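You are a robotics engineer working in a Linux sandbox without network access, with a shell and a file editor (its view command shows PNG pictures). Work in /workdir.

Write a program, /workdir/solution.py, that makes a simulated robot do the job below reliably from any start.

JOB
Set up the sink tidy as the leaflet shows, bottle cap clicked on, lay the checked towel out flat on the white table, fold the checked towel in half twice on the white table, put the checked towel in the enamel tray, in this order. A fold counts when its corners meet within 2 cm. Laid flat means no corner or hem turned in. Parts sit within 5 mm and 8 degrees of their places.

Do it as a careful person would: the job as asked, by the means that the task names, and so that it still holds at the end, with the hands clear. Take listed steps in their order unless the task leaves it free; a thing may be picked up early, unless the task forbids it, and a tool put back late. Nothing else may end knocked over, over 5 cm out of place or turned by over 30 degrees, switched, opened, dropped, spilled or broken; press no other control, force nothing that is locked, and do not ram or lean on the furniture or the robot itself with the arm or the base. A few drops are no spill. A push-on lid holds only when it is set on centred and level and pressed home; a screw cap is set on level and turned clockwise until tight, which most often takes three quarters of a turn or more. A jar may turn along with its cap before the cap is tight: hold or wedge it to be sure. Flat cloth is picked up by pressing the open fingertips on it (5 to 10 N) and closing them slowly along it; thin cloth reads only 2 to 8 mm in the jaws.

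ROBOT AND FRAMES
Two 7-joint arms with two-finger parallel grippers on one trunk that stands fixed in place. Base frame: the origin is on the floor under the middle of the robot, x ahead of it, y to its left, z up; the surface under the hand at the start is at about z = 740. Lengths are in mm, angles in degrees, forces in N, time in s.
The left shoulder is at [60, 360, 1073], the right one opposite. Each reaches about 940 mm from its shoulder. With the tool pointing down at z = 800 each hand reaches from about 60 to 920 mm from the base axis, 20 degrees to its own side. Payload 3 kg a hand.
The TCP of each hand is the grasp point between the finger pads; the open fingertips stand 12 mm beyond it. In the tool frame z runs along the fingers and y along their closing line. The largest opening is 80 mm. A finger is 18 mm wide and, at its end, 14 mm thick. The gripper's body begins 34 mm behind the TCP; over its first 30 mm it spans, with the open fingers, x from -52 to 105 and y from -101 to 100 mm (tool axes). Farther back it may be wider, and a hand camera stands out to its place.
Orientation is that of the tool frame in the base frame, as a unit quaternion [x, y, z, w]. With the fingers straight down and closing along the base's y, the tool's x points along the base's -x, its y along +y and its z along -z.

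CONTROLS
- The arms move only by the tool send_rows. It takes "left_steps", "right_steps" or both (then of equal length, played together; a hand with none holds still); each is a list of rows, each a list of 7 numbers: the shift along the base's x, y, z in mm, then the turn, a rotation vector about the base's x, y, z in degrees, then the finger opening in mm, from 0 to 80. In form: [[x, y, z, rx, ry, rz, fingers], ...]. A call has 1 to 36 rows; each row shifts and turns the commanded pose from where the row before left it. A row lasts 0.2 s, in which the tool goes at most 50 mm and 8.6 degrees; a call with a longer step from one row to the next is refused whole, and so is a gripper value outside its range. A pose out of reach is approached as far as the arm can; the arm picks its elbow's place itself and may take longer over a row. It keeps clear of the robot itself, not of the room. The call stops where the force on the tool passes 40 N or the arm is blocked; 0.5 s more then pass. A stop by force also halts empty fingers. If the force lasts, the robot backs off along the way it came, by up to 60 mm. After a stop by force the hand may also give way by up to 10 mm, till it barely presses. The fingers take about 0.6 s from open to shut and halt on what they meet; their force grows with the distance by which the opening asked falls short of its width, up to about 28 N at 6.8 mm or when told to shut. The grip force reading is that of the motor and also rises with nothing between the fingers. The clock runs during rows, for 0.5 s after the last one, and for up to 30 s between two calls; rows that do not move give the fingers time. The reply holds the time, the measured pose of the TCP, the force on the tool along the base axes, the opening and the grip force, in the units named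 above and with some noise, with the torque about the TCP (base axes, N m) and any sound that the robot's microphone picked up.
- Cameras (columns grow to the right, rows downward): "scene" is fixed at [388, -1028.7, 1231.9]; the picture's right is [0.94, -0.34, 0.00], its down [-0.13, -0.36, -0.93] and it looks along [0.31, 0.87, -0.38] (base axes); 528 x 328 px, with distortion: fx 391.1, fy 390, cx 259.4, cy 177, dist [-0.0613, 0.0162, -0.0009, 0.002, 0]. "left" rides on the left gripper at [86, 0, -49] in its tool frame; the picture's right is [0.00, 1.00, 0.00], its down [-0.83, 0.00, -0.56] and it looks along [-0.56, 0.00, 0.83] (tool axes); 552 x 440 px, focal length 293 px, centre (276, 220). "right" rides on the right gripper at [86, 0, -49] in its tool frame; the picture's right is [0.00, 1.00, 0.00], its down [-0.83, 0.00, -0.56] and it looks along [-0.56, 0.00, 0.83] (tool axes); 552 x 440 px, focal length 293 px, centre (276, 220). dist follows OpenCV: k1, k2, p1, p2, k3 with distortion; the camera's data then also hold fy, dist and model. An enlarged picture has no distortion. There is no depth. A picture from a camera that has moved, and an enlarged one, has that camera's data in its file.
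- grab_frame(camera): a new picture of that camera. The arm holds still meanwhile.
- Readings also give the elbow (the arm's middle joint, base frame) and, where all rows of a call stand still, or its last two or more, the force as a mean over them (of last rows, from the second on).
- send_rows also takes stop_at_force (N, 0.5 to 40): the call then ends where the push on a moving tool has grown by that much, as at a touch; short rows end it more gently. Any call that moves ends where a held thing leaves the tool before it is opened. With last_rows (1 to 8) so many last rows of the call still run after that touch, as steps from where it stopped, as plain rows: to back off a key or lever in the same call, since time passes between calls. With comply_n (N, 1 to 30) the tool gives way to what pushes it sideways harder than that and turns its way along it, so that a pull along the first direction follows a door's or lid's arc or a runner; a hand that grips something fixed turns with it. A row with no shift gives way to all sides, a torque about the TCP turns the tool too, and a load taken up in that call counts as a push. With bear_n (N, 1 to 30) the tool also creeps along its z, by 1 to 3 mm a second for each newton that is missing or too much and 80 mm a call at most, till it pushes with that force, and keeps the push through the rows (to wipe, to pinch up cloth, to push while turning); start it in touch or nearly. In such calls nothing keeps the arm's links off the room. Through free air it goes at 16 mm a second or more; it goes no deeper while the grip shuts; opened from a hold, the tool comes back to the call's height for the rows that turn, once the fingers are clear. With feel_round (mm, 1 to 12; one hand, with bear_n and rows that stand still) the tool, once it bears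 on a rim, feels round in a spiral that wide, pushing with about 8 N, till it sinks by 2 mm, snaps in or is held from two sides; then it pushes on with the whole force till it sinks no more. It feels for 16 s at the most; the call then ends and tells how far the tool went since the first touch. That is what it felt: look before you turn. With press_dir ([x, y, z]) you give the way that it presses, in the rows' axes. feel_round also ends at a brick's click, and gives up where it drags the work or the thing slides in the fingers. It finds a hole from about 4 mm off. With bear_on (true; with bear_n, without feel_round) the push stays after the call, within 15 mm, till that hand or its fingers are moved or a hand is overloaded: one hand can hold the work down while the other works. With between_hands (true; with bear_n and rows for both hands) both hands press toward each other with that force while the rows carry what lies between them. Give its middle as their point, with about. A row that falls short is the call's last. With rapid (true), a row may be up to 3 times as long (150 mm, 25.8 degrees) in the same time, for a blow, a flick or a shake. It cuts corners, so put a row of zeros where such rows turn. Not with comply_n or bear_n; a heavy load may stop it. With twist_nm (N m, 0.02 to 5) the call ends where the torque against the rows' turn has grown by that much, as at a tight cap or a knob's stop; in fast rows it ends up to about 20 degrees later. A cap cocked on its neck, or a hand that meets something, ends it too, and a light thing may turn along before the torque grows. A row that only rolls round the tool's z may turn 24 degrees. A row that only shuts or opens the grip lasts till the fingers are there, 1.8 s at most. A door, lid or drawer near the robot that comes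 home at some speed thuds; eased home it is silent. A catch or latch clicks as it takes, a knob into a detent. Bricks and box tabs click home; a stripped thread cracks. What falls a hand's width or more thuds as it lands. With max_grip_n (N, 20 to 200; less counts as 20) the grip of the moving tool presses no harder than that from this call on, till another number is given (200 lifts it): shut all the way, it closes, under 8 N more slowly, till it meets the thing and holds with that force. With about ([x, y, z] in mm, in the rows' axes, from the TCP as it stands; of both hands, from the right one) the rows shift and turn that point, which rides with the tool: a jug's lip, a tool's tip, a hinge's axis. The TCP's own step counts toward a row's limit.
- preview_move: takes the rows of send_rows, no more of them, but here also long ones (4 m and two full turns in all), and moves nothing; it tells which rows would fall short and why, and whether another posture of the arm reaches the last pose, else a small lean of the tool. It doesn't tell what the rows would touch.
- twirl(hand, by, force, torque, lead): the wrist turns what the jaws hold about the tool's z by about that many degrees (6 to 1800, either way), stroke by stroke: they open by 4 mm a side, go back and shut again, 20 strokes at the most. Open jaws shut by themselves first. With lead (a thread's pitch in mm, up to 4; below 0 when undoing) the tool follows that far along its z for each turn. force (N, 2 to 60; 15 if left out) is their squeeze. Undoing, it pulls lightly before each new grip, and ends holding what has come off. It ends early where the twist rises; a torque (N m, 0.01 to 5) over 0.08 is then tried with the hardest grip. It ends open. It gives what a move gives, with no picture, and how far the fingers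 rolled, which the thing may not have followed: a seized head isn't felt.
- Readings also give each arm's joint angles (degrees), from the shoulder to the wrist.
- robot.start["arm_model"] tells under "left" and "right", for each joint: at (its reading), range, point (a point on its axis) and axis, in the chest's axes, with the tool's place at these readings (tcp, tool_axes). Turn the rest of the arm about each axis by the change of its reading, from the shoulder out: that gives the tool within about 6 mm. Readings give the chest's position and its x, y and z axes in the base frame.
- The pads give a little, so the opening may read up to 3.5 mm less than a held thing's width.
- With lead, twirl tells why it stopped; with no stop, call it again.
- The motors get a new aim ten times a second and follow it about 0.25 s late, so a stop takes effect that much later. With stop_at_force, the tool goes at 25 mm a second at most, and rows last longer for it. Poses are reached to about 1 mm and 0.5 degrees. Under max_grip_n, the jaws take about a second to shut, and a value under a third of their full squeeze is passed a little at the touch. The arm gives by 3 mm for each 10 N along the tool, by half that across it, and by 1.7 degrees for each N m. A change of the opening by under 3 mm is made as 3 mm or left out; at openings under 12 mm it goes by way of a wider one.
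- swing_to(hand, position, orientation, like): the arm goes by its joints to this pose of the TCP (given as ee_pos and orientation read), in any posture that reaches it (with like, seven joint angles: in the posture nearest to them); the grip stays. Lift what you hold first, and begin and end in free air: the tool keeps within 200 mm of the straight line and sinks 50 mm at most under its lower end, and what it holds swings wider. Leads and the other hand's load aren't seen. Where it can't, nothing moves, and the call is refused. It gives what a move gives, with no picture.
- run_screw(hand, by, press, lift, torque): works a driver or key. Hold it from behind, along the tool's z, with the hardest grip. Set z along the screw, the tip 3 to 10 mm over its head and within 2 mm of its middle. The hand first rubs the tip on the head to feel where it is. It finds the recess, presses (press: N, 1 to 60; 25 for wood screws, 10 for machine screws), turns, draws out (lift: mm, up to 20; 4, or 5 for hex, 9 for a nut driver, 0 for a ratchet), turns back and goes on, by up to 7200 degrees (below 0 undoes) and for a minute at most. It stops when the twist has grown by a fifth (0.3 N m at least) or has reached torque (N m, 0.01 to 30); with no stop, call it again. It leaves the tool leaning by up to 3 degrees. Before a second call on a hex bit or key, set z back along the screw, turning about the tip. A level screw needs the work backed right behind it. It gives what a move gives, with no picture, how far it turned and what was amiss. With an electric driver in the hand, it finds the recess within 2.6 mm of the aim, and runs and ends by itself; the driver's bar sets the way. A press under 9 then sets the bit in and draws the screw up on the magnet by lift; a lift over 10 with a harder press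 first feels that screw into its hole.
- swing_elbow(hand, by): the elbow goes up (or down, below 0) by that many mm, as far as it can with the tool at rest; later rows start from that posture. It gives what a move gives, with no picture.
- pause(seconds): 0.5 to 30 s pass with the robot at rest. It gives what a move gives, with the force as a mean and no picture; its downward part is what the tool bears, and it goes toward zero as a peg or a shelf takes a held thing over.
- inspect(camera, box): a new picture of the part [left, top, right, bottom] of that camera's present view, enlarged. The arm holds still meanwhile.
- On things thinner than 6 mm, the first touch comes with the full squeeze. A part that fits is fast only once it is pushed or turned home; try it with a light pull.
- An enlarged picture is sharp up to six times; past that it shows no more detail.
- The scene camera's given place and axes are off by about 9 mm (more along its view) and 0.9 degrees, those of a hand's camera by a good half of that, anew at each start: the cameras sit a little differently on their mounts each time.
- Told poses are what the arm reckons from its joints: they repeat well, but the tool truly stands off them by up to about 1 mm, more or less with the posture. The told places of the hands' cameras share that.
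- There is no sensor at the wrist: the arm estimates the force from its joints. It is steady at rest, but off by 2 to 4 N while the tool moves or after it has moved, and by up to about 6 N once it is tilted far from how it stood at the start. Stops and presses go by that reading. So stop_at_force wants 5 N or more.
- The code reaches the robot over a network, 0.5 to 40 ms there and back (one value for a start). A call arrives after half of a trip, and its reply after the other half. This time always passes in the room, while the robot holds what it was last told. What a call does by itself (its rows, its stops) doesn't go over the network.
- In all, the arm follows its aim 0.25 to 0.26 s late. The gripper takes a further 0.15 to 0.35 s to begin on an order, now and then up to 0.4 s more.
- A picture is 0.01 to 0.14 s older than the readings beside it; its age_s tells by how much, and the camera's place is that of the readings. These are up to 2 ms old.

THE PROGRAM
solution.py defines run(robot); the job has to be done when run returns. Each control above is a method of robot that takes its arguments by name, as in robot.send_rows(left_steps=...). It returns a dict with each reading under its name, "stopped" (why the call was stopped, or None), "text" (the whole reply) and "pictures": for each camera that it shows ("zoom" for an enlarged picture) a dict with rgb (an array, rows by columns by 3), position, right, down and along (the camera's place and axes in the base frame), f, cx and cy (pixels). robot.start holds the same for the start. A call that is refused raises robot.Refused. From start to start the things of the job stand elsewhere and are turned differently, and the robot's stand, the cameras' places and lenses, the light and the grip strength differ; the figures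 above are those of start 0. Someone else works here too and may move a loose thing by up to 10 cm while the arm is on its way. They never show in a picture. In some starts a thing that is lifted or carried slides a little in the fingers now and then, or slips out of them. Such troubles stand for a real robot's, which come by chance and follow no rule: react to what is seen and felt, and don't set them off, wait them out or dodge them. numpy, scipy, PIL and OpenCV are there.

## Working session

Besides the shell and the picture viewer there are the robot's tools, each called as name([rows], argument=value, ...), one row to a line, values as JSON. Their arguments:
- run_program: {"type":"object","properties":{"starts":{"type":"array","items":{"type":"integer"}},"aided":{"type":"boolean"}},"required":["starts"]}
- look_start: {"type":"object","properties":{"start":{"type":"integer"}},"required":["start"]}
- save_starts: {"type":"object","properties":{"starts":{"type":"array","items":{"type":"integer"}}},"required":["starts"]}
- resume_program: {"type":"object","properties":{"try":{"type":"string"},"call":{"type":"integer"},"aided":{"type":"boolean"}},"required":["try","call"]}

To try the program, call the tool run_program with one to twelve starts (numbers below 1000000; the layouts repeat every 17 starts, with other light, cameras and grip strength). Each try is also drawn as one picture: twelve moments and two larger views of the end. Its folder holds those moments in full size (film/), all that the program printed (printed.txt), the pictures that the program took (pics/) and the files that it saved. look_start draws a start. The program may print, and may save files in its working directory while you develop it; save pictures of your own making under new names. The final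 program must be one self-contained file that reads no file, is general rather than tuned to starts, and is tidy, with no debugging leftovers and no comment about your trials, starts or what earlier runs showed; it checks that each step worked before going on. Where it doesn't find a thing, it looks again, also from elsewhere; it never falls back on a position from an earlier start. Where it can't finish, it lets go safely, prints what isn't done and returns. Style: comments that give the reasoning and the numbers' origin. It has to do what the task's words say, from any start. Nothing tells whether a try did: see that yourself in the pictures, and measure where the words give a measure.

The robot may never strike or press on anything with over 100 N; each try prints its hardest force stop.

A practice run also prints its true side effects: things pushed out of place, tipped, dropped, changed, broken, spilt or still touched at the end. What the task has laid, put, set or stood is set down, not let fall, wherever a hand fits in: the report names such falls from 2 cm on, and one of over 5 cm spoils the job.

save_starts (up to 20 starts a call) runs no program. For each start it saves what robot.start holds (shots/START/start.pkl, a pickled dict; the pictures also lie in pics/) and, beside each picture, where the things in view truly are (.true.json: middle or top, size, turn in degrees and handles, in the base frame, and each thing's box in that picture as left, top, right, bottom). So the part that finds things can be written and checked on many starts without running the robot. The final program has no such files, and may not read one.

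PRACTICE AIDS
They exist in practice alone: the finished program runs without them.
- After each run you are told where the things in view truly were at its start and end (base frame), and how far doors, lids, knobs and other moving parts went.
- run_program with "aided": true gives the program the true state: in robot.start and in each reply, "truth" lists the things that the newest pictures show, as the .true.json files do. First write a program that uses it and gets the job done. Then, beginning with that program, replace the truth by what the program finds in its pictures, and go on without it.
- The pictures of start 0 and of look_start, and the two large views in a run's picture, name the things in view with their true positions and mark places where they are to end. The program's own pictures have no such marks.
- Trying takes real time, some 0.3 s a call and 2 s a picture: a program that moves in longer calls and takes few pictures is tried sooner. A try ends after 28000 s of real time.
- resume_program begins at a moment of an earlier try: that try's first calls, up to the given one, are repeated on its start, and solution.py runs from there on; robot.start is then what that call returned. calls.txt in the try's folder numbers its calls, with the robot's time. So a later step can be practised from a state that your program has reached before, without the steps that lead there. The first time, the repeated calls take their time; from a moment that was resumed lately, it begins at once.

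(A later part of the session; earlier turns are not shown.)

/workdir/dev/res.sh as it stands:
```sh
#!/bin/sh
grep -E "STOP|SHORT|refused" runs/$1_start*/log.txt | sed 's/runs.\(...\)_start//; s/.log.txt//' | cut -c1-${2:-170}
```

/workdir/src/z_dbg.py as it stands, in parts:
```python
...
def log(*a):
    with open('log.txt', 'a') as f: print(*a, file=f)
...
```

```bash
cd /workdir; for s in 56 60 62; do echo "== $s"; sed -n '/DROPPED sponge/,$p' runs/054_start$s/log.txt | grep -v "trim\|  off" | cut -c1-200 | head -42; done
```

```text
== 56
  DROPPED sponge
   confirm tidy [0.2, 0.1, 0.0] 1.0 0.94
    sponge 1.11 [611, -428, 746, 235, 0, 0] 1.10 [751, -222, 749, 83, 0, -87] 1.08 [751, -222, 749, 443, 0, -88]
    sponge 0.31 [610, -427, 746, 235, 0, 0]
   err sponge [-110.6, -209.1, -28.5] rest [0. 0.] true 90
  plan sponge [  0. 180.   0.   0.] [  0. 180.   0.   0.] 10.2 10.2
   confirm sponge [-3.0, -1.3, 0.3] 0.52 0.0
   err sponge [-113.7, -210.4, -28.2] rest [0. 0.] true 90
[127] gripped: r p=[608.6, -429.1, 794.6] F=[1.3, -0.1, 1.1] w=0.0
   confirm tidy [0.0, 0.2, 0.0] 0.99 0.94
    sponge 0.77 [571, -248, 792, -14, 89, -61] 0.67 [731, -257, 751, 172, 5, 87] 0.37 [609, -427, 746, 235, 0, 0]
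    sponge 1.14 [750, -223, 753, 82, 5, -90] 1.14 [750, -223, 753, 82, 5, -90] 1.13 [750, -223, 753, 82, 5, -90]
    sponge 1.01 [751, -221, 750, -97, 0, 91] 0.95 [750, -221, 750, -97, 0, 90] 0.93 [603, -437, 746, 236, 0, 0]
   err sponge [0.2, 1.3, 0.3] rest [7.56402900e-02 9.07994839e+01] true 90
  no way sponge [751.0, -221.0, 750.0, -97.0, 0.0, 91.0]
  stand bottle [594.0, -223.0, 740.0, 0.0, 0.0, 0.0] [594.0, -223.0, 848.0, 0.0, 0.0, 0.0] [586.0, -222.0, 848.0, 0.0, 0.0, 0.0] 74
   preview 7 every row is in reach
[228] gripped: r p=[595.1, -222.3, 852.9] F=[0.8, 1.8, 6.5] w=21.3
[230] carried: r p=[592.3, -223.1, 902.0] F=[1.3, -0.3, -3.5] w=21.3
  DROPPED bottle
    bottle 1.66 [583, -218, 740, 0, 0, 0] 1.66 [583, -218, 740, 0, 0, 0] 1.64 [583, -218, 740, -139, 0, 0]
    bottle 1.59 [583, -217, 740, 0, 0, 0] 1.57 [583, -217, 739, -99, 0, 0] 1.57 [583, -217, 739, -169, 0, 0]
   err bottle [0.7, 0.6, -147.0]
    sponge 1.13 [623, -410, 746, 234, 0, 0] 1.07 [694, -215, 749, -97, 0, -88] 0.44 [745, -222, 737, 83, 6, -51]
    sponge 0.27 [610, -427, 746, 235, 0, 0]
   err sponge [-99.3, -191.1, -28.6] rest [0. 0.] true 90
  plan sponge [  0. 180.   0.   0.] [  0. 180.   0.   0.] 10.3 10.2
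   confirm sponge [-6.0, -6.4, 0.4] 0.47 0.0
    sponge 0.77 [738, -204, 748, 173, 1, -83] 0.37 [609, -427, 746, 236, 0, 0] 0.21 [756, -239, 746, -161, 36, -3]
    sponge 1.14 [750, -223, 754, 82, 5, -91] 1.14 [750, -223, 754, 82, 5, -91] 1.14 [750, -223, 754, 82, 5, -91]
    sponge 1.03 [750, -221, 749, -97, 0, 89] 1.01 [750, -221, 749, -97, 0, 89] 0.96 [601, -439, 746, 236, 0, 0]
   err sponge [0.0, 1.5, 0.2] rest [-0.24812014 89.39250931] true 90
  no way sponge [750.0, -221.0, 749.0, -97.0, -0.0, 89.0]
  stand bottle [583.0, -217.0, 740.0, 0.0, 0.0, 0.0] [583.0, -217.0, 848.0, 0.0, 0.0, 0.0] [586.0, -222.0, 848.0, 0.0, 0.0, 0.0] 74
   preview 7 every row is in reach
[406] gripped: r p=[583.8, -216.3, 852.9] F=[0.1, -1.4, 10.8] w=21.3
[407] carried: r p=[585.0, -221.3, 864.0] F=[2.2, -2.1, -1.8] w=21.3
   lowered [0.1 0.6 5. ]
    bottle 1.61 [585, -221, 740, 0, 0, 0] 1.61 [585, -221, 740, 0, 0, 0] 1.60 [585, -221, 740, 179, 0, 0]
    bottle 1.59 [585, -221, 740, 0, 0, 0] 1.59 [585, -221, 739, 53, 0, 0] 1.58 [585, -221, 739, -15, 0, 0]
   err bottle [0.2, 0.4, -147.0]
    sponge 1.16 [623, -410, 746, 234, 0, 0] 1.04 [695, -215, 748, -97, 1, -87] 1.04 [751, -222, 749, 83, -1, -88]
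== 60
  DROPPED sponge
   confirm tidy [0.1, -0.1, 0.0] 0.98 0.94
    sponge 1.07 [684, -307, 748, 424, -1, -85] 1.07 [684, -307, 748, 64, -1, -85] 1.07 [684, -307, 748, 64, -1, -86]
    sponge 0.94 [684, -306, 751, 64, -1, -89] 0.16 [660, -294, 740, 451, 0, 0] 0.12 [658, -293, 740, 90, 0, 0]
   err sponge [-0.3, -0.1, 179.7] rest [ -0.89562446 -85.01925169] true 90
  no way sponge [684.0, -307.0, 748.0, 424.0, -1.0, -85.0]
  stand brush [612.0, -357.0, 740.0, 0.0, 0.0, 0.0] [612.0, -357.0, 830.0, 0.0, 0.0, 0.0] [435.0, -355.0, 830.0, 0.0, 0.0, 0.0] 86
   preview 8 every row is in reach
[136] gripped: r p=[612.2, -356.2, 830.3] F=[-1.3, -1.8, 0.1] w=29.2
   STOP stopped in row 4 (right hand): the held thing left the tool; the commanded pose is now the [[561.0, -356.0, 850.0, -0.0, -0.0, 0.0]]
[137] carried: r p=[560.6, -356.5, 850.1] F=[-0.1, -2.1, 0.0] w=0.0
    brush 1.76 [613, -354, 740, 0, 0, 0] 1.75 [613, -354, 741, 42, 0, 0] 1.74 [613, -354, 741, -78, 0, 0]
    brush 1.75 [613, -355, 740, 127, 0, 0] 1.74 [613, -355, 740, -109, 0, 0] 1.73 [613, -355, 740, 0, 0, 0]
   err brush [0.0, 0.3, 0.0]
    sponge 1.06 [633, -282, 750, -114, 5, -84] 1.06 [633, -282, 750, -114, 5, -84] 1.06 [684, -306, 751, 65, -5, -90]
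    sponge 0.97 [684, -306, 751, 64, -2, -90] 0.96 [684, -306, 749, 64, -2, -86] 0.14 [658, -293, 740, 91, 0, 0]
   err sponge [0.2, 0.1, 2.0] rest [  5.19263403 -84.08833657] true 90
  no way sponge [633.0, -282.0, 750.0, -114.0, 5.0, -84.0]
  stand brush [613.0, -355.0, 740.0, 127.0, 0.0, 0.0] [613.0, -355.0, 830.0, -0.0, 0.0, 0.0] [465.0, -355.0, 830.0, -0.0, 0.0, 0.0] 86
   preview 8 every row is in reach
[237] gripped: r p=[613.5, -354.4, 830.8] F=[-0.5, -2.4, 0.4] w=28.6
[240] carried: r p=[465.5, -354.1, 846.1] F=[0.1, -2.0, -0.5] w=28.6
   lowered [0.8 0.6 1. ]
    brush 1.74 [465, -354, 741, 114, 0, 0] 1.71 [465, -354, 741, 111, 0, 0] 1.70 [465, -354, 740, 0, 0, 0]
    brush 1.75 [465, -355, 740, -69, 0, 0] 1.74 [465, -355, 740, 0, 0, 0] 1.73 [465, -355, 740, -3, 0, 0]
   err brush [-0.1, 0.4, 0.0]
    sponge 1.02 [633, -282, 751, -115, 5, -89] 1.02 [684, -306, 751, 65, -5, -91] 0.64 [641, -285, 748, 69, 0, 33]
    sponge 0.95 [685, -306, 752, 65, -3, -91] 0.94 [684, -306, 749, 64, -2, -86] 0.14 [659, -293, 740, 451, 0, 0]
   err sponge [-0.5, 0.0, 0.8] rest [  5.08668999 -89.32906331] true 90
  stand sponge [633.0, -282.0, 751.0, -115.0, 5.0, -89.0] [652.0, -306.0, 753.0, 65.0, 0.0, 0.0] [675.0, -385.0, 757.0, 65.0, 0.0, 0.0] 73
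   preview 9 every row is in reach
[347] gripped: r p=[651.9, -306.5, 753.8] F=[1.3, -1.9, 0.3] w=37.6
[349] carried: r p=[674.9, -385.7, 774.1] F=[-1.5, -2.0, 0.0] w=31.6
   lowered [-0.1 -0.7 -2.2]
    sponge 1.07 [647, -355, 747, -114, -1, -84] 1.05 [605, -186, 746, 22, 0, 0] 1.02 [698, -378, 753, -114, -1, 96]
    sponge 0.39 [653, -357, 727, -114, 0, -50] 0.12 [593, -164, 746, 22, 0, 0] 0.08 [679, -371, 740, 252, 0, 0]
   err sponge [0.6, -0.1, -0.1] rest [ -1.10434308 -83.87683906] true 90
  stand sponge [647.0, -355.0, 747.0, -114.0, -1.0, -84.0] [666.0, -379.0, 752.0, -114.0, 0.0, 0.0] [675.0, -385.0, 757.0, -114.0, 0.0, 0.0] 77
   preview 13 every row is in reach
[418] gripped: r p=[666.2, -378.0, 752.5] F=[0.4, -1.3, -0.1] w=32.0
[419] carried: r p=[675.8, -384.7, 773.2] F=[-0.4, -1.5, 0.4] w=31.8
   lowered [ 0.7  0.7 -2.7]
== 62
  DROPPED sponge
   confirm tidy [-0.0, 0.2, -0.0] 0.94 0.92
    sponge 1.16 [592, -379, 746, 270, 0, 0] 0.89 [569, -231, 750, -138, -2, -89] 0.88 [569, -232, 748, -137, -1, -86]
    sponge 0.32 [593, -378, 746, 271, 0, 0]
   err sponge [3.1, -127.2, -132.1] rest [0. 0.] true 90
  plan sponge [  0. 180.   0.   0.] [  0. 180.   0.   0.] 9.7 9.7
   confirm sponge [0.1, 1.5, -0.8] 0.47 -0.01
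    sponge 1.01 [569, -232, 750, -137, -3, -86] 1.00 [569, -232, 749, 223, -1, -85] 1.00 [592, -378, 746, 270, 0, 0]
    sponge 0.98 [570, -230, 750, 42, 2, 91] 0.98 [608, -273, 749, 42, 1, -89] 0.25 [599, -263, 740, 223, 0, 0]
   err sponge [-0.5, -0.8, -179.1] rest [ -2.5271185  -85.94896119] true 90
  no way sponge [569.0, -232.0, 750.0, -137.0, -3.0, -86.0]
  stand cup [525.0, -232.0, 740.0, 0.0, 0.0, 0.0] [525.0, -232.0, 788.0, 0.0, 0.0, 0.0] [424.0, -217.0, 788.0, 0.0, 0.0, 0.0] 84
   preview 10 every row is in reach
[175] gripped: r p=[524.4, -231.3, 788.5] F=[0.3, -0.8, -1.5] w=52.8
[177] carried: r p=[470.4, -223.9, 835.9] F=[0.7, -0.9, -2.1] w=52.8
  DROPPED cup
    cup 1.24 [483, -201, 767, 128, -16, 91] 0.35 [506, -184, 740, 0, 0, 0] 0.21 [540, -419, 746, 270, 0, 0]
    cup 0.93 [485, -202, 769, 130, 4, 92] 0.27 [543, -407, 746, 270, 0, 0] 0.16 [540, -339, 746, 270, 0, 0]
   err cup [-0.1, 1.8, 0.0] rest [-16.46971676  90.94581491] true 90
    sponge 1.10 [608, -273, 748, 42, 2, -88] 1.06 [570, -231, 750, -138, -2, -92] 1.02 [588, -378, 746, 271, 0, 0]
    sponge 0.34 [580, -242, 719, 42, 0, 36] 0.33 [580, -242, 720, 43, -2, 36] 0.32 [580, -242, 720, 43, -1, 36]
   err sponge [-0.3, -0.0, 0.5] rest [  1.52758631 -87.98023425] true 90
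  no way sponge [608.0, -273.0, 748.0, 42.0, 2.0, -88.0]
  stand cup [483.0, -201.0, 767.0, 128.0, -16.0, 91.0] [521.0, -171.0, 766.0, 218.0, -25.0, 0.0] [424.0, -217.0, 788.0, 158.0, 66.0, 0.0] 79
   preview 17 every row is in reach
[288] gripped: r p=[520.7, -171.6, 765.9] F=[-0.4, -0.2, 0.1] w=52.2
[293] carried: r p=[424.2, -217.0, 803.7] F=[-1.5, 0.6, -3.0] w=52.2
   lowered [ 0.5 -0.1  1.5]
    cup 1.28 [424, -218, 741, -201, 0, 0] 1.27 [424, -218, 741, 128, 0, 0] 1.27 [424, -218, 740, 0, 0, 0]
    cup 1.16 [424, -218, 740, 0, 0, 0] 1.13 [424, -218, 741, 146, 0, 0] 1.13 [424, -218, 741, 98, 0, 0]
   err cup [-0.9, 0.5, 0.0]
    sponge 1.13 [592, -379, 746, 270, 0, 0] 0.92 [570, -231, 748, -137, -2, -87] 0.92 [570, -231, 747, 223, -1, -86]
    sponge 0.38 [592, -377, 746, 271, 0, 0]
   err sponge [2.9, -125.7, -132.2] rest [0. 0.] true 90
  plan sponge [  0. 180.   0.   0.] [  0. 180.   0.   0.] 9.7 9.7
   confirm sponge [0.3, 2.2, -0.9] 0.45 -0.06
    sponge 0.98 [592, -378, 746, 270, 0, 0] 0.94 [569, -231, 749, -138, 2, -91] 0.93 [569, -231, 749, -138, 2, -91]
    sponge 0.98 [608, -272, 747, 43, 0, -87] 0.96 [592, -380, 746, 270, 0, 0] 0.94 [569, -230, 750, -137, 0, -93]
GAVE UP the sponge is not to be found
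```

```bash
cd /workdir; sed -n '/DROPPED sponge/,$p' runs/054_start60/log.txt | grep -v "trim\|  off" | cut -c1-190 | sed -n 43,80p; echo == 61;  sed -n '/DROPPED bottle/,$p' runs/054_start61/log.txt | grep -v "trim\|  off" | cut -c1-190 | head -60
```

```text
    sponge 1.07 [606, -186, 746, 22, 0, 0] 1.04 [717, -388, 747, 66, -1, -88] 1.03 [665, -364, 750, -114, -1, -93]
    sponge 0.26 [597, -168, 746, 22, 0, 0]
   err sponge [-85.2, 190.5, 135.7] rest [0. 0.] true 90
  plan sponge [0. 0. 0. 0.] [0. 0. 0. 0.] 10.8 10.8
   confirm sponge [-1.1, -3.8, -0.1] 0.47 0.0
    sponge 1.09 [717, -388, 749, 66, -3, -89] 1.09 [717, -388, 749, 66, -3, -89] 0.93 [593, -167, 746, 22, 0, 0]
    sponge 0.96 [665, -364, 749, -115, 0, -89] 0.20 [587, -166, 746, 10, 0, 0] 0.08 [692, -377, 740, 274, 0, 0]
   err sponge [-0.5, -0.3, -179.9] rest [ -2.69431956 -89.30927141] true 90
  stand sponge [717.0, -388.0, 749.0, 66.0, -3.0, -89.0] [697.0, -364.0, 753.0, 66.0, 0.0, 0.0] [675.0, -355.0, 757.0, 96.0, 0.0, 0.0] 76
   preview 9 every row is in reach
[521] gripped: r p=[695.9, -363.9, 754.0] F=[0.6, -2.3, 1.1] w=32.2
[523] carried: r p=[674.9, -355.3, 773.6] F=[-0.2, -1.3, -0.4] w=31.8
   lowered [-0.3  0.  -2.6]
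    sponge 1.04 [704, -366, 748, 96, 0, -89] 1.04 [648, -372, 748, -84, 0, -91] 0.98 [598, -186, 746, 23, 0, 0]
    sponge 1.09 [647, -372, 749, -84, 0, -91] 1.02 [647, -372, 749, -84, 0, -91] 0.12 [657, -369, 743, 96, 0, 23]
   err sponge [-0.3, 0.1, 0.3] rest [  0.15035857 -90.55308431] true 90
  stand sponge [647.0, -372.0, 749.0, -84.0, 0.0, -91.0] [674.0, -355.0, 754.0, -84.0, -15.0, 0.0] [705.0, -505.0, 796.0, -114.0, 75.0, 0.0] 74
   preview 14 every row is in reach
[588] gripped: r p=[674.0, -354.8, 755.0] F=[-0.2, -2.1, 2.7] w=32.0
[592] carried: r p=[705.5, -506.0, 811.8] F=[1.5, -0.4, 2.1] w=31.8
   lowered [ 0.5 -0.7  2. ]
    sponge 1.00 [733, -514, 780, 265, -91, 71] 0.97 [680, -491, 779, 264, 89, -72] 0.44 [722, -500, 765, -24, 0, 9]
    sponge 0.22 [713, -507, 767, -21, -25, -1] 0.16 [593, -161, 746, 23, 0, 0] 0.05 [697, -512, 740, 335, 0, 0]
   err sponge [-0.6, 0.1, -160.7] rest [-90.76193504  71.00327902] true 90
  stand sponge [733.0, -514.0, 780.0, 265.0, -91.0, 71.0] [720.0, -509.0, 802.0, 156.0, -20.0, 0.0] [705.0, -445.0, 783.0, -84.0, 70.0, 0.0] 68
   preview 20 right hand would fall short: row 16, 17, 18, 19, 20 (row 16: the arm is stretched; short by 7.0 mm and 30.0 degrees; another posture of the arm reaches the last pose)
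  stand sponge [733.0, -514.0, 780.0, 265.0, -91.0, 71.0] [720.0, -509.0, 802.0, 156.0, 0.0, 0.0] [705.0, -505.0, 805.0, 96.0, 0.0, 0.0] 87
   preview 13 every row is in reach
[658] gripped: r p=[719.6, -508.9, 802.7] F=[-0.3, -3.1, -0.1] w=12.4
[661] carried: r p=[705.2, -504.8, 820.4] F=[-0.3, -2.3, 1.1] w=12.4
   lowered [ 0.3 -0.1 -1.7]
    sponge 1.06 [700, -461, 779, 11, 91, 95] 1.06 [700, -461, 780, -35, 91, 49] 0.96 [705, -478, 756, 272, 26, 3]
    sponge 1.04 [707, -518, 780, 25, -89, -108] 0.48 [702, -477, 765, -84, 0, 0] 0.39 [702, -501, 758, -84, 0, 0]
   err sponge [-0.5, -0.0, 18.6] rest [ -89.37020822 -108.24598271] true 90
GAVE UP the sponge is not in its place
== 61
  DROPPED bottle
   confirm tidy [-0.1, -0.1, 0.0] 0.94 0.64
    bottle 1.32 [729, -392, 769, -47, -100, -80] 0.87 [743, -385, 754, -179, 8, 28] 0.66 [780, -324, 766, 322, 35, 88]
    bottle 1.27 [729, -392, 767, 144, 42, 91] 0.17 [797, -315, 803, -56, -27, 118] 0.14 [609, -242, 746, 75, 0, 0]
   err bottle [0.2, 0.4, -179.9] rest [41.71456788 90.7710451 ] true 90
  stand bottle [729.0, -392.0, 767.0, 144.0, 42.0, 91.0] [772.0, -335.0, 766.0, 54.0, 0.0, 0.0] [795.0, -331.0, 766.0, 54.0, 0.0, 0.0] 94
   preview 9 every row is in reach
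[382] gripped: r p=[772.4, -334.6, 765.0] F=[-0.8, -0.7, 1.2] w=53.4
[384] carried: r p=[795.1, -330.1, 781.6] F=[0.3, -1.6, -1.8] w=53.4
   lowered [ 0.3  0.1 -1. ]
    bottle 1.30 [762, -396, 768, 139, 97, 85] 1.22 [762, -396, 768, 146, -76, 88] 0.37 [826, -306, 770, 323, 13, 87]
    bottle 1.37 [762, -397, 765, 102, 90, 47] 1.31 [762, -397, 766, 144, 19, 90] 0.18 [607, -242, 746, 75, 0, 0]
   err bottle [0.6, -0.4, 137.6] rest [89.69126556 47.30534171] true 90
  stand bottle [762.0, -397.0, 765.0, 102.0, 90.0, 47.0] [804.0, -338.0, 766.0, 54.0, 0.0, 0.0] [795.0, -331.0, 767.0, 54.0, 0.0, 0.0] 94
   preview 9 every row is in reach
[450] gripped: r p=[804.0, -338.4, 766.0] F=[0.1, -0.7, 1.8] w=53.0
[452] carried: r p=[794.6, -331.6, 782.8] F=[-0.9, -0.7, -1.0] w=53.0
   lowered [ 0.2 -0.5 -0.4]
    bottle 1.32 [753, -389, 770, -28, 105, -82] 0.46 [792, -369, 695, -65, -6, 21] 0.37 [763, -375, 740, 0, 0, 0]
    bottle 1.35 [753, -389, 767, 144, -16, 91] 0.25 [617, -245, 746, 75, 0, 0] 0.22 [811, -306, 770, -35, -12, 94]
   err bottle [0.3, -0.1, -180.0] rest [-15.81488033  90.76000205] true 90
  stand bottle [753.0, -389.0, 767.0, 144.0, -16.0, 91.0] [795.0, -331.0, 766.0, 54.0, 0.0, 0.0] [795.0, -331.0, 767.0, 54.0, 0.0, 0.0] 95
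   preview 9 every row is in reach
[512] gripped: r p=[794.6, -330.5, 765.5] F=[0.1, -0.9, 1.0] w=53.2
[514] carried: r p=[795.3, -330.9, 782.5] F=[-1.0, -0.7, -1.9] w=53.2
   lowered [-0.1  0.6 -1.1]
    bottle 1.31 [758, -393, 764, 30, 88, -25] 0.32 [772, -373, 740, 0, 0, 0] 0.21 [806, -321, 740, 0, 0, 0]
    bottle 1.27 [757, -392, 766, 145, 67, 91] 0.12 [610, -242, 746, 75, 0, 0] 0.08 [826, -295, 762, 326, -7, 86]
   err bottle [0.4, 0.2, -179.6] rest [66.61811291 90.93019295] true 90
  stand bottle [757.0, -392.0, 766.0, 145.0, 67.0, 91.0] [799.0, -334.0, 766.0, 55.0, 0.0, 0.0] [795.0, -331.0, 766.0, 55.0, 0.0, 0.0] 95
   preview 9 every row is in reach
[576] gripped: r p=[799.0, -333.2, 765.0] F=[-0.7, -1.5, 1.4] w=53.4
[578] carried: r p=[795.3, -330.7, 781.0] F=[-0.2, -1.0, -1.0] w=53.4
   lowered [ 0.5  0.6 -0.8]
    bottle 1.31 [753, -389, 764, -22, 85, -78] 1.27 [752, -388, 768, 144, -70, -269] 0.39 [768, -367, 740, 0, 0, 0]
    bottle 1.30 [752, -388, 767, 146, 59, 92] 0.26 [812, -306, 767, 325, -3, 91] 0.19 [606, -241, 746, 75, 0, 0]
   err bottle [-0.4, 0.6, -178.7] rest [58.69354521 91.69957946] true 90
  stand bottle [752.0, -388.0, 767.0, 146.0, 59.0, 92.0] [793.0, -329.0, 766.0, 55.0, 0.0, 0.0] [795.0, -331.0, 767.0, 55.0, 0.0, 0.0] 95
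   preview 9 every row is in reach
[642] gripped: r p=[793.4, -329.7, 767.0] F=[-0.3, -1.1, 1.2] w=53.0
[644] carried: r p=[795.0, -331.1, 782.8] F=[0.3, -0.2, -0.6] w=53.0
   lowered [0.5 0.3 0.2]
    bottle 1.35 [748, -386, 767, 145, 36, 90] 0.34 [765, -364, 740, 0, 0, 0] 0.31 [750, -318, 846, 85, 37, 166]
    bottle 1.30 [749, -386, 766, 145, 57, 90] 0.21 [807, -303, 767, -35, 2, 92] 0.18 [622, -246, 746, 75, 0, 0]
   err bottle [-0.0, 0.5, 179.7] rest [56.8142562  90.21527563] true 90
  stand bottle [749.0, -386.0, 766.0, 145.0, 57.0, 90.0] [791.0, -327.0, 766.0, 54.0, 0.0, 0.0] [795.0, -331.0, 766.0, 54.0, 0.0, 0.0] 95
   preview 9 every row is in reach
[710] gripped: r p=[790.5, -326.9, 764.9] F=[0.5, -0.9, 1.7] w=53.4
[711] carried: r p=[794.4, -330.4, 781.4] F=[-1.3, -0.2, -0.8] w=53.4
   lowered [-0.1  0.1 -1.4]
    bottle 1.29 [757, -393, 768, 144, 107, 89] 0.40 [770, -377, 740, 0, 0, 0] 0.18 [805, -324, 740, 0, 0, 0]
    bottle 1.30 [758, -393, 766, 145, 55, 90] 0.27 [817, -310, 769, -37, -38, 93] 0.12 [610, -243, 746, 75, 0, 0]
   err bottle [0.2, 0.5, 179.8] rest [54.77531854 89.60823652] true 90
  stand bottle [758.0, -393.0, 766.0, 145.0, 55.0, 90.0] [799.0, -334.0, 766.0, 55.0, 0.0, 0.0] [795.0, -331.0, 767.0, 55.0, 0.0, 0.0] 95
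   preview 9 every row is in reach
[775] gripped: r p=[798.8, -333.8, 766.3] F=[-0.9, -1.1, 0.9] w=53.0
[777] carried: r p=[795.3, -330.8, 782.4] F=[-0.5, -0.4, -1.1] w=53.0
   lowered [ 0.   0.9 -0.4]
    bottle 1.34 [746, -385, 768, 146, -108, 88] 0.75 [754, -376, 756, 36, 26, -9] 0.29 [758, -325, 849, 54, 24, 157]
    bottle 1.30 [747, -386, 765, 145, 51, 90] 0.19 [803, -303, 772, -39, -38, 97] 0.06 [606, -241, 746, 75, 0, 0]
```

```bash
cd /workdir; for s in 53 54 55 57 58 59 61 63 64; do echo "== $s"; grep -E "DROPPED|BAD|stand|no way|SEATED sponge|rest|GAVE|STOP" runs/054_start$s/log.txt | sed '/DROPPED cap/q' | sed '/DROPPED bottle/{/xx/q}' | cut -c1-150 | head -16; done; python3 - <<'E'
import glob,re,numpy as np
A=[];B=[];C=[]
for f in glob.glob('runs/054*/log.txt'):
    t=open(f).read()
    A+=[np.array((a+' '+b).split(),float) for a,b in re.findall(r'trim \[(.*?)\] \[(.*?)\]',t)]
    B+=[np.array(a.split(),float) for a in re.findall(r'off \[(.*?)\]',t)]
    C+=[np.array(a.split(),float) for a in re.findall(r'lowered \[(.*?)\]',t)]
print(np.std(A,0).round(2),np.std(B,0).round(2),np.std(C,0).round(2), len(C), [c[2] for c in C if c[2]>6])
E
```

```text
== 53
  BAD SEAT
   SEATED sponge [1.7, 12.7, 6.5, 0.1, -5.8] 0.46 ('true', [-1.3, -0.0, 0.0], 1, 19)
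   err sponge [1.5, -4.1, 2.5] rest [-15.07509492   2.47036229] true 19
  stand sponge [574.0, -190.0, 762.0, 91.0, -15.0, 2.0] [576.0, -201.0, 809.0, -79.0, 0.0, 0.0] [746.0, -367.0, 788.0, -79.0, -15.0, 0.0] 75
   SEATED sponge [1.4, 0.2, 0.1, -0.5, -0.2] 0.91 ('true', [0.4, -1.9, -0.0], 0, 0)
  DROPPED cup
  DROPPED cap
== 54
   SEATED sponge [-0.7, -1.2, -1.6, -0.7, -1.0] 0.94 ('true', [-1.0, 1.0, 0.0], 0, 0)
  DROPPED cup
   err cup [-0.9, -0.8, 0.0] rest [-9.47473014 91.28526686] true 91
  stand cup [443.0, -347.0, 768.0, -63.0, -9.0, 91.0] [413.0, -362.0, 767.0, 27.0, 0.0, 0.0] [626.0, -481.0, 767.0, 27.0, 0.0, 0.0] 83
   err cup [-0.4, -1.0, 0.0] rest [ 8.51222292 90.317004  ] true 90
  stand cup [656.0, -466.0, 767.0, -63.0, 9.0, 90.0] [613.0, -488.0, 767.0, 27.0, -25.0, 0.0] [626.0, -481.0, 788.0, -63.0, 65.0, 0.0] 88
== 55
  BAD SEAT
   SEATED sponge [1.5, -3.5, -0.7, -0.4, -0.0] 0.92 ('true', [1.7, 2.0, 0.0], 0, 0)
  DROPPED brush
   err brush [1.1, -0.6, 0.0] rest [ -8.86209154 108.87414768] true 108
  stand brush [585.0, -515.0, 772.0, -4.0, -9.0, 109.0] [584.0, -538.0, 764.0, 89.0, -25.0, 0.0] [716.0, -212.0, 777.0, 119.0, 75.0, 0.0] 75
  DROPPED bottle
   err bottle [0.6, -0.0, -12.1] rest [90.06682997 77.51445975] true 90
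  stand bottle [776.0, -398.0, 767.0, -177.0, 90.0, 78.0] [757.0, -329.0, 767.0, -75.0, -30.0, 0.0] [716.0, -212.0, 812.0, -75.0, 60.0, 0.0] 89
== 57
  BAD SEAT
   SEATED sponge [0.5, 1.4, -1.0, -0.0, 0.4] 0.93 ('true', [1.9, 0.6, -0.0], 0, 0)
  DROPPED cup
   err cup [-0.1, -0.4, 0.0] rest [-62.60325955  91.97602343] true 90
  stand cup [525.0, -351.0, 799.0, 60.0, -63.0, 92.0] [567.0, -373.0, 798.0, 152.0, 0.0, 0.0] [654.0, -458.0, 767.0, 122.0, 0.0, 0.0] 69
   err cup [0.1, -0.5, 0.0] rest [16.74777117 90.25646633] true 90
  stand cup [625.0, -423.0, 767.0, 29.0, 17.0, 90.0] [648.0, -465.0, 767.0, 119.0, -25.0, 0.0] [654.0, -458.0, 788.0, -91.0, 65.0, 0.0] 76
== 58
  DROPPED sponge
   SEATED sponge [-0.4, -2.5, -7.3, 0.7, -1.5] 0.5 ('true', [-1.6, 1.6, -0.0], 0, 0)
== 59
  BAD SEAT
   SEATED sponge [2.5, -5.4, 5.4, -0.6, -11.7] 0.54 ('true', [-2.4, 1.5, 0.0], 0, 18)
   err sponge [2.0, 1.0, -1.8] rest [-13.63291799   6.23886807] true 18
  stand sponge [660.0, -409.0, 757.0, 293.0, -14.0, 6.0] [652.0, -402.0, 804.0, 138.0, 0.0, 0.0] [476.0, -512.0, 788.0, 138.0, -15.0, 0.0] 85
   SEATED sponge [-0.1, 0.7, -0.3, -0.1, -0.0] 0.92 ('true', [-0.3, 1.0, 0.0], 0, 0)
  DROPPED cup
   err cup [2.0, -0.2, 0.0] rest [15.50551258 89.07656815] true 90
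  stand cup [736.0, -281.0, 764.0, 43.0, 16.0, 89.0] [769.0, -316.0, 765.0, 133.0, -15.0, 0.0] [746.0, -302.0, 788.0, 103.0, 74.0, 0.0] 82
   STOP stopped in row 6 (right hand): the held thing left the tool; the commanded pose is now the [[763.0, -473.0, 896.0, 3.0, -12.0, -0.0]]
   STOP stopped in row 4 (right hand): the held thing left the tool; the commanded pose is now the [[751.0, -473.0, 896.0, 2.0, -0.0, -0.0]]
  DROPPED cap
== 61
   SEATED sponge [0.2, 0.3, -0.1, -0.0, 0.3] 0.89 ('true', [0.6, 0.4, 0.0], 0, 0)
  DROPPED brush
   err brush [-0.0, -0.6, 0.0] rest [-2.11908979 95.54651556] true 96
  stand brush [669.0, -498.0, 764.0, 33.0, -2.0, 96.0] [705.0, -553.0, 757.0, 123.0, -20.0, 0.0] [765.0, -511.0, 806.0, 93.0, 76.0, 0.0] 89
   STOP stopped in row 20 (right hand): the arm was blocked (forearm on something outside); the co [[770.0, -513.0, 836.0, 90.0, 76.0, -3.0]]
   STOP stopped in row 5 (right hand): the arm was blocked (forearm on something outside); the com [[768.0, -512.0, 836.0, 89.0, 76.0, -4.0]]
   STOP stopped in row 6 (right hand): the arm was blocked (forearm on something outside); the com [[769.0, -511.0, 834.0, 91.0, 75.0, -3.0]]
   STOP stopped in row 5 (right hand): the arm was blocked (forearm on something outside); the com [[774.0, -510.0, 835.0, 88.0, 75.0, -6.0]]
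   STOP stopped in row 17 (right hand): the force on the tool passed its limit at 40 N (the readin [[588.0, -333.0, 963.0, 23.0, 0.0, 0.0]]
   STOP stopped in row 5 (right hand): the force on the tool passed its limit at 40 N (the reading [[590.0, -333.0, 963.0, 23.0, -0.0, -0.0]]
   STOP stopped in row 6 (right hand): the force on the tool passed its limit at 44 N (the reading [[593.0, -334.0, 963.0, 23.0, -1.0, 0.0]]
  DROPPED bottle
   err bottle [0.2, 0.4, -179.9] rest [41.71456788 90.7710451 ] true 90
  stand bottle [729.0, -392.0, 767.0, 144.0, 42.0, 91.0] [772.0, -335.0, 766.0, 54.0, 0.0, 0.0] [795.0, -331.0, 766.0, 54.0, 0.0, 0.0] 94
   err bottle [0.6, -0.4, 137.6] rest [89.69126556 47.30534171] true 90
  stand bottle [762.0, -397.0, 765.0, 102.0, 90.0, 47.0] [804.0, -338.0, 766.0, 54.0, 0.0, 0.0] [795.0, -331.0, 767.0, 54.0, 0.0, 0.0] 94
== 63
  DROPPED sponge
   err sponge [0.4, -1.9, -0.2] rest [ 16.51528403 -35.23039749] true 38
  no way sponge [562.0, -376.0, 754.0, 69.0, 17.0, -35.0]
  stand cup [501.0, -340.0, 740.0, 0.0, 0.0, 0.0] [501.0, -340.0, 788.0, -30.0, 0.0, 0.0] [546.0, -208.0, 788.0, -30.0, 0.0, 0.0] 71
   err sponge [0.2, 0.3, 179.8] rest [ 0.1661167  88.59714024] true 90
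  stand sponge [554.0, -374.0, 749.0, -107.0, 0.0, 89.0] [532.0, -352.0, 754.0, -107.0, 0.0, 0.0] [726.0, -478.0, 757.0, -77.0, 0.0, 0.0] 62
   err sponge [0.7, 0.0, -0.0] rest [  0.42901841 -89.29890044] true 90
  stand sponge [757.0, -488.0, 749.0, 103.0, 0.0, -89.0] [733.0, -507.0, 754.0, 103.0, -15.0, 0.0] [726.0, -208.0, 796.0, 103.0, 75.0, 0.0] 63
   err sponge [-176.3, -263.9, -173.9] rest [0. 0.] true 90
   err sponge [-13.1, -2.8, -90.0] rest [0. 0.] true 90
   err sponge [0.1, 0.4, -145.4] rest [ 89.62903396 -55.71541327] true 90
  stand sponge [757.0, -206.0, 780.0, -222.0, 90.0, -56.0] [716.0, -216.0, 803.0, 13.0, -30.0, 0.0] [726.0, -208.0, 782.0, 103.0, 60.0, 0.0] 73
   SEATED sponge [0.9, 2.3, 0.0, -0.2, -0.3] 0.9 ('true', [2.1, -2.5, 0.0], 0, 0)
  DROPPED brush
  DROPPED cap
== 64
   SEATED sponge [-0.0, 0.1, -0.7, -0.4, -0.5] 0.94 ('true', [0.5, 0.1, -0.0], 0, 0)
  DROPPED cup
  DROPPED brush
[0.56 0.58 0.31 0.32] [0.41 0.4  0.99] [0.63 0.52 8.24] 99 [np.float64(43.9), np.float64(25.1), np.float64(25.1), np.float64(26.8), np.float64(14.7), np.float64(28.7), np.float64(12.4), np.float64(12.8), np.float64(14.4), np.float64(13.2), np.float64(8.0), np.float64(24.7), np.float64(25.5), np.float64(24.6)]
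```

```bash
cd /workdir; sed -n '/DROPPED brush/,/DROPPED bottle/p' runs/054_start61/log.txt | grep -v "trim\|  off" | cut -c1-190 | head -50; ls runs/054_start61/ | grep -v pkl; ls runs/054_start61/film; grep -n "blocked" runs/054_start61/calls.txt | cut -c1-300
```

```text
  DROPPED brush
   confirm tidy [0.2, 0.3, -0.0] 0.95 0.63
    brush 1.51 [669, -498, 766, 33, -5, 96] 1.50 [669, -498, 765, 33, -8, 96] 0.91 [584, -313, 750, 75, 0, 0]
    brush 1.46 [669, -498, 764, 33, -2, 96] 1.44 [669, -498, 763, 32, -8, 95] 0.39 [738, -601, 764, -146, 6, 95]
   err brush [-0.0, -0.6, 0.0] rest [-2.11908979 95.54651556] true 96
  stand brush [669.0, -498.0, 764.0, 33.0, -2.0, 96.0] [705.0, -553.0, 757.0, 123.0, -20.0, 0.0] [765.0, -511.0, 806.0, 93.0, 76.0, 0.0] 89
   preview 10 every row is in reach
[190] gripped: r p=[705.3, -552.2, 757.0] F=[-0.7, -1.7, 1.3] w=16.8
   STOP stopped in row 20 (right hand): the arm was blocked (forearm on something outside); the co [[770.0, -513.0, 836.0, 90.0, 76.0, -3.0]]
   STOP stopped in row 5 (right hand): the arm was blocked (forearm on something outside); the com [[768.0, -512.0, 836.0, 89.0, 76.0, -4.0]]
   STOP stopped in row 6 (right hand): the arm was blocked (forearm on something outside); the com [[769.0, -511.0, 834.0, 91.0, 75.0, -3.0]]
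[198] carried: r p=[769.4, -510.8, 834.4] F=[-1.6, -2.8, 3.1] w=16.8
   STOP stopped in row 5 (right hand): the arm was blocked (forearm on something outside); the com [[774.0, -510.0, 835.0, 88.0, 75.0, -6.0]]
   lowered [ 4.4  0.5 28.7]
    brush 1.73 [770, -506, 740, 0, 0, 0] 1.73 [770, -506, 740, 0, 0, 0] 1.72 [770, -506, 740, 72, 0, 0]
    brush 1.69 [770, -506, 740, 0, 0, 0] 1.68 [770, -506, 740, -65, 0, 0] 1.68 [770, -506, 740, 138, 0, 0]
   err brush [0.4, -0.1, 0.0]
  plan brush [0. 0. 0. 0.] [  0. 300.   0.   0.] 15.9 15.9
   confirm brush [0.1, -0.3, 0.0] 0.79 0.75
   err brush [0.5, -0.4, 0.0]
[264] gripped: r p=[771.3, -507.0, 829.7] F=[-0.2, -0.8, 1.5] w=28.6
[268] carried: r p=[587.3, -317.3, 918.0] F=[0.2, -1.2, 0.4] w=28.6
   tidy [-0.3  0.1  0. ] 0.95 true ('true', [-0.3, 0.3, 78.0], 74, 0)
   lowered [ 0.   0.  -0.4]
   SEATED brush [-2.1, 0.8, 0.0, 0.0, 0.0] 0.79 ('true', [0.4, 1.5, 0.0], 74, 0)
   confirm bottle [0.1, 0.9, 0.0] 0.85 0.6
   label -80.0 0.54 -83.0
   confirm bottle [-0.1, 0.1, 0.0] 0.88 0.55
   label -82.0 0.78 -83.0
   confirm bottle [-0.0, 0.1, 0.0] 0.85 0.52
   label -84.0 2.87 -83.0
  plan bottle [ 0. 20.  0.  0.] [ 0. 20.  0.  0.] 14.8 14.9
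   confirm bottle [-0.0, -0.1, 0.0] 0.89 0.58
   err bottle [0.2, 0.0, -1.0]
[299] gripped: r p=[564.2, -445.8, 852.4] F=[-0.4, 0.0, 1.5] w=21.8
   STOP stopped in row 17 (right hand): the force on the tool passed its limit at 40 N (the readin [[588.0, -333.0, 963.0, 23.0, 0.0, 0.0]]
   STOP stopped in row 5 (right hand): the force on the tool passed its limit at 40 N (the reading [[590.0, -333.0, 963.0, 23.0, -0.0, -0.0]]
   STOP stopped in row 6 (right hand): the force on the tool passed its limit at 44 N (the reading [[593.0, -334.0, 963.0, 23.0, -1.0, 0.0]]
[306] carried: r p=[592.8, -334.3, 963.1] F=[1.3, -0.9, 4.5] w=21.8
  DROPPED bottle
calls.txt
film
film.png
log.txt
pics
printed.txt
solution.py
00_0s.png
01_29s.png
02_68s.png
03_108s.png
04_138s.png
05_183s.png
06_256s.png
07_321s.png
08_419s.png
09_597s.png
10_746s.png
11_904s.png
```

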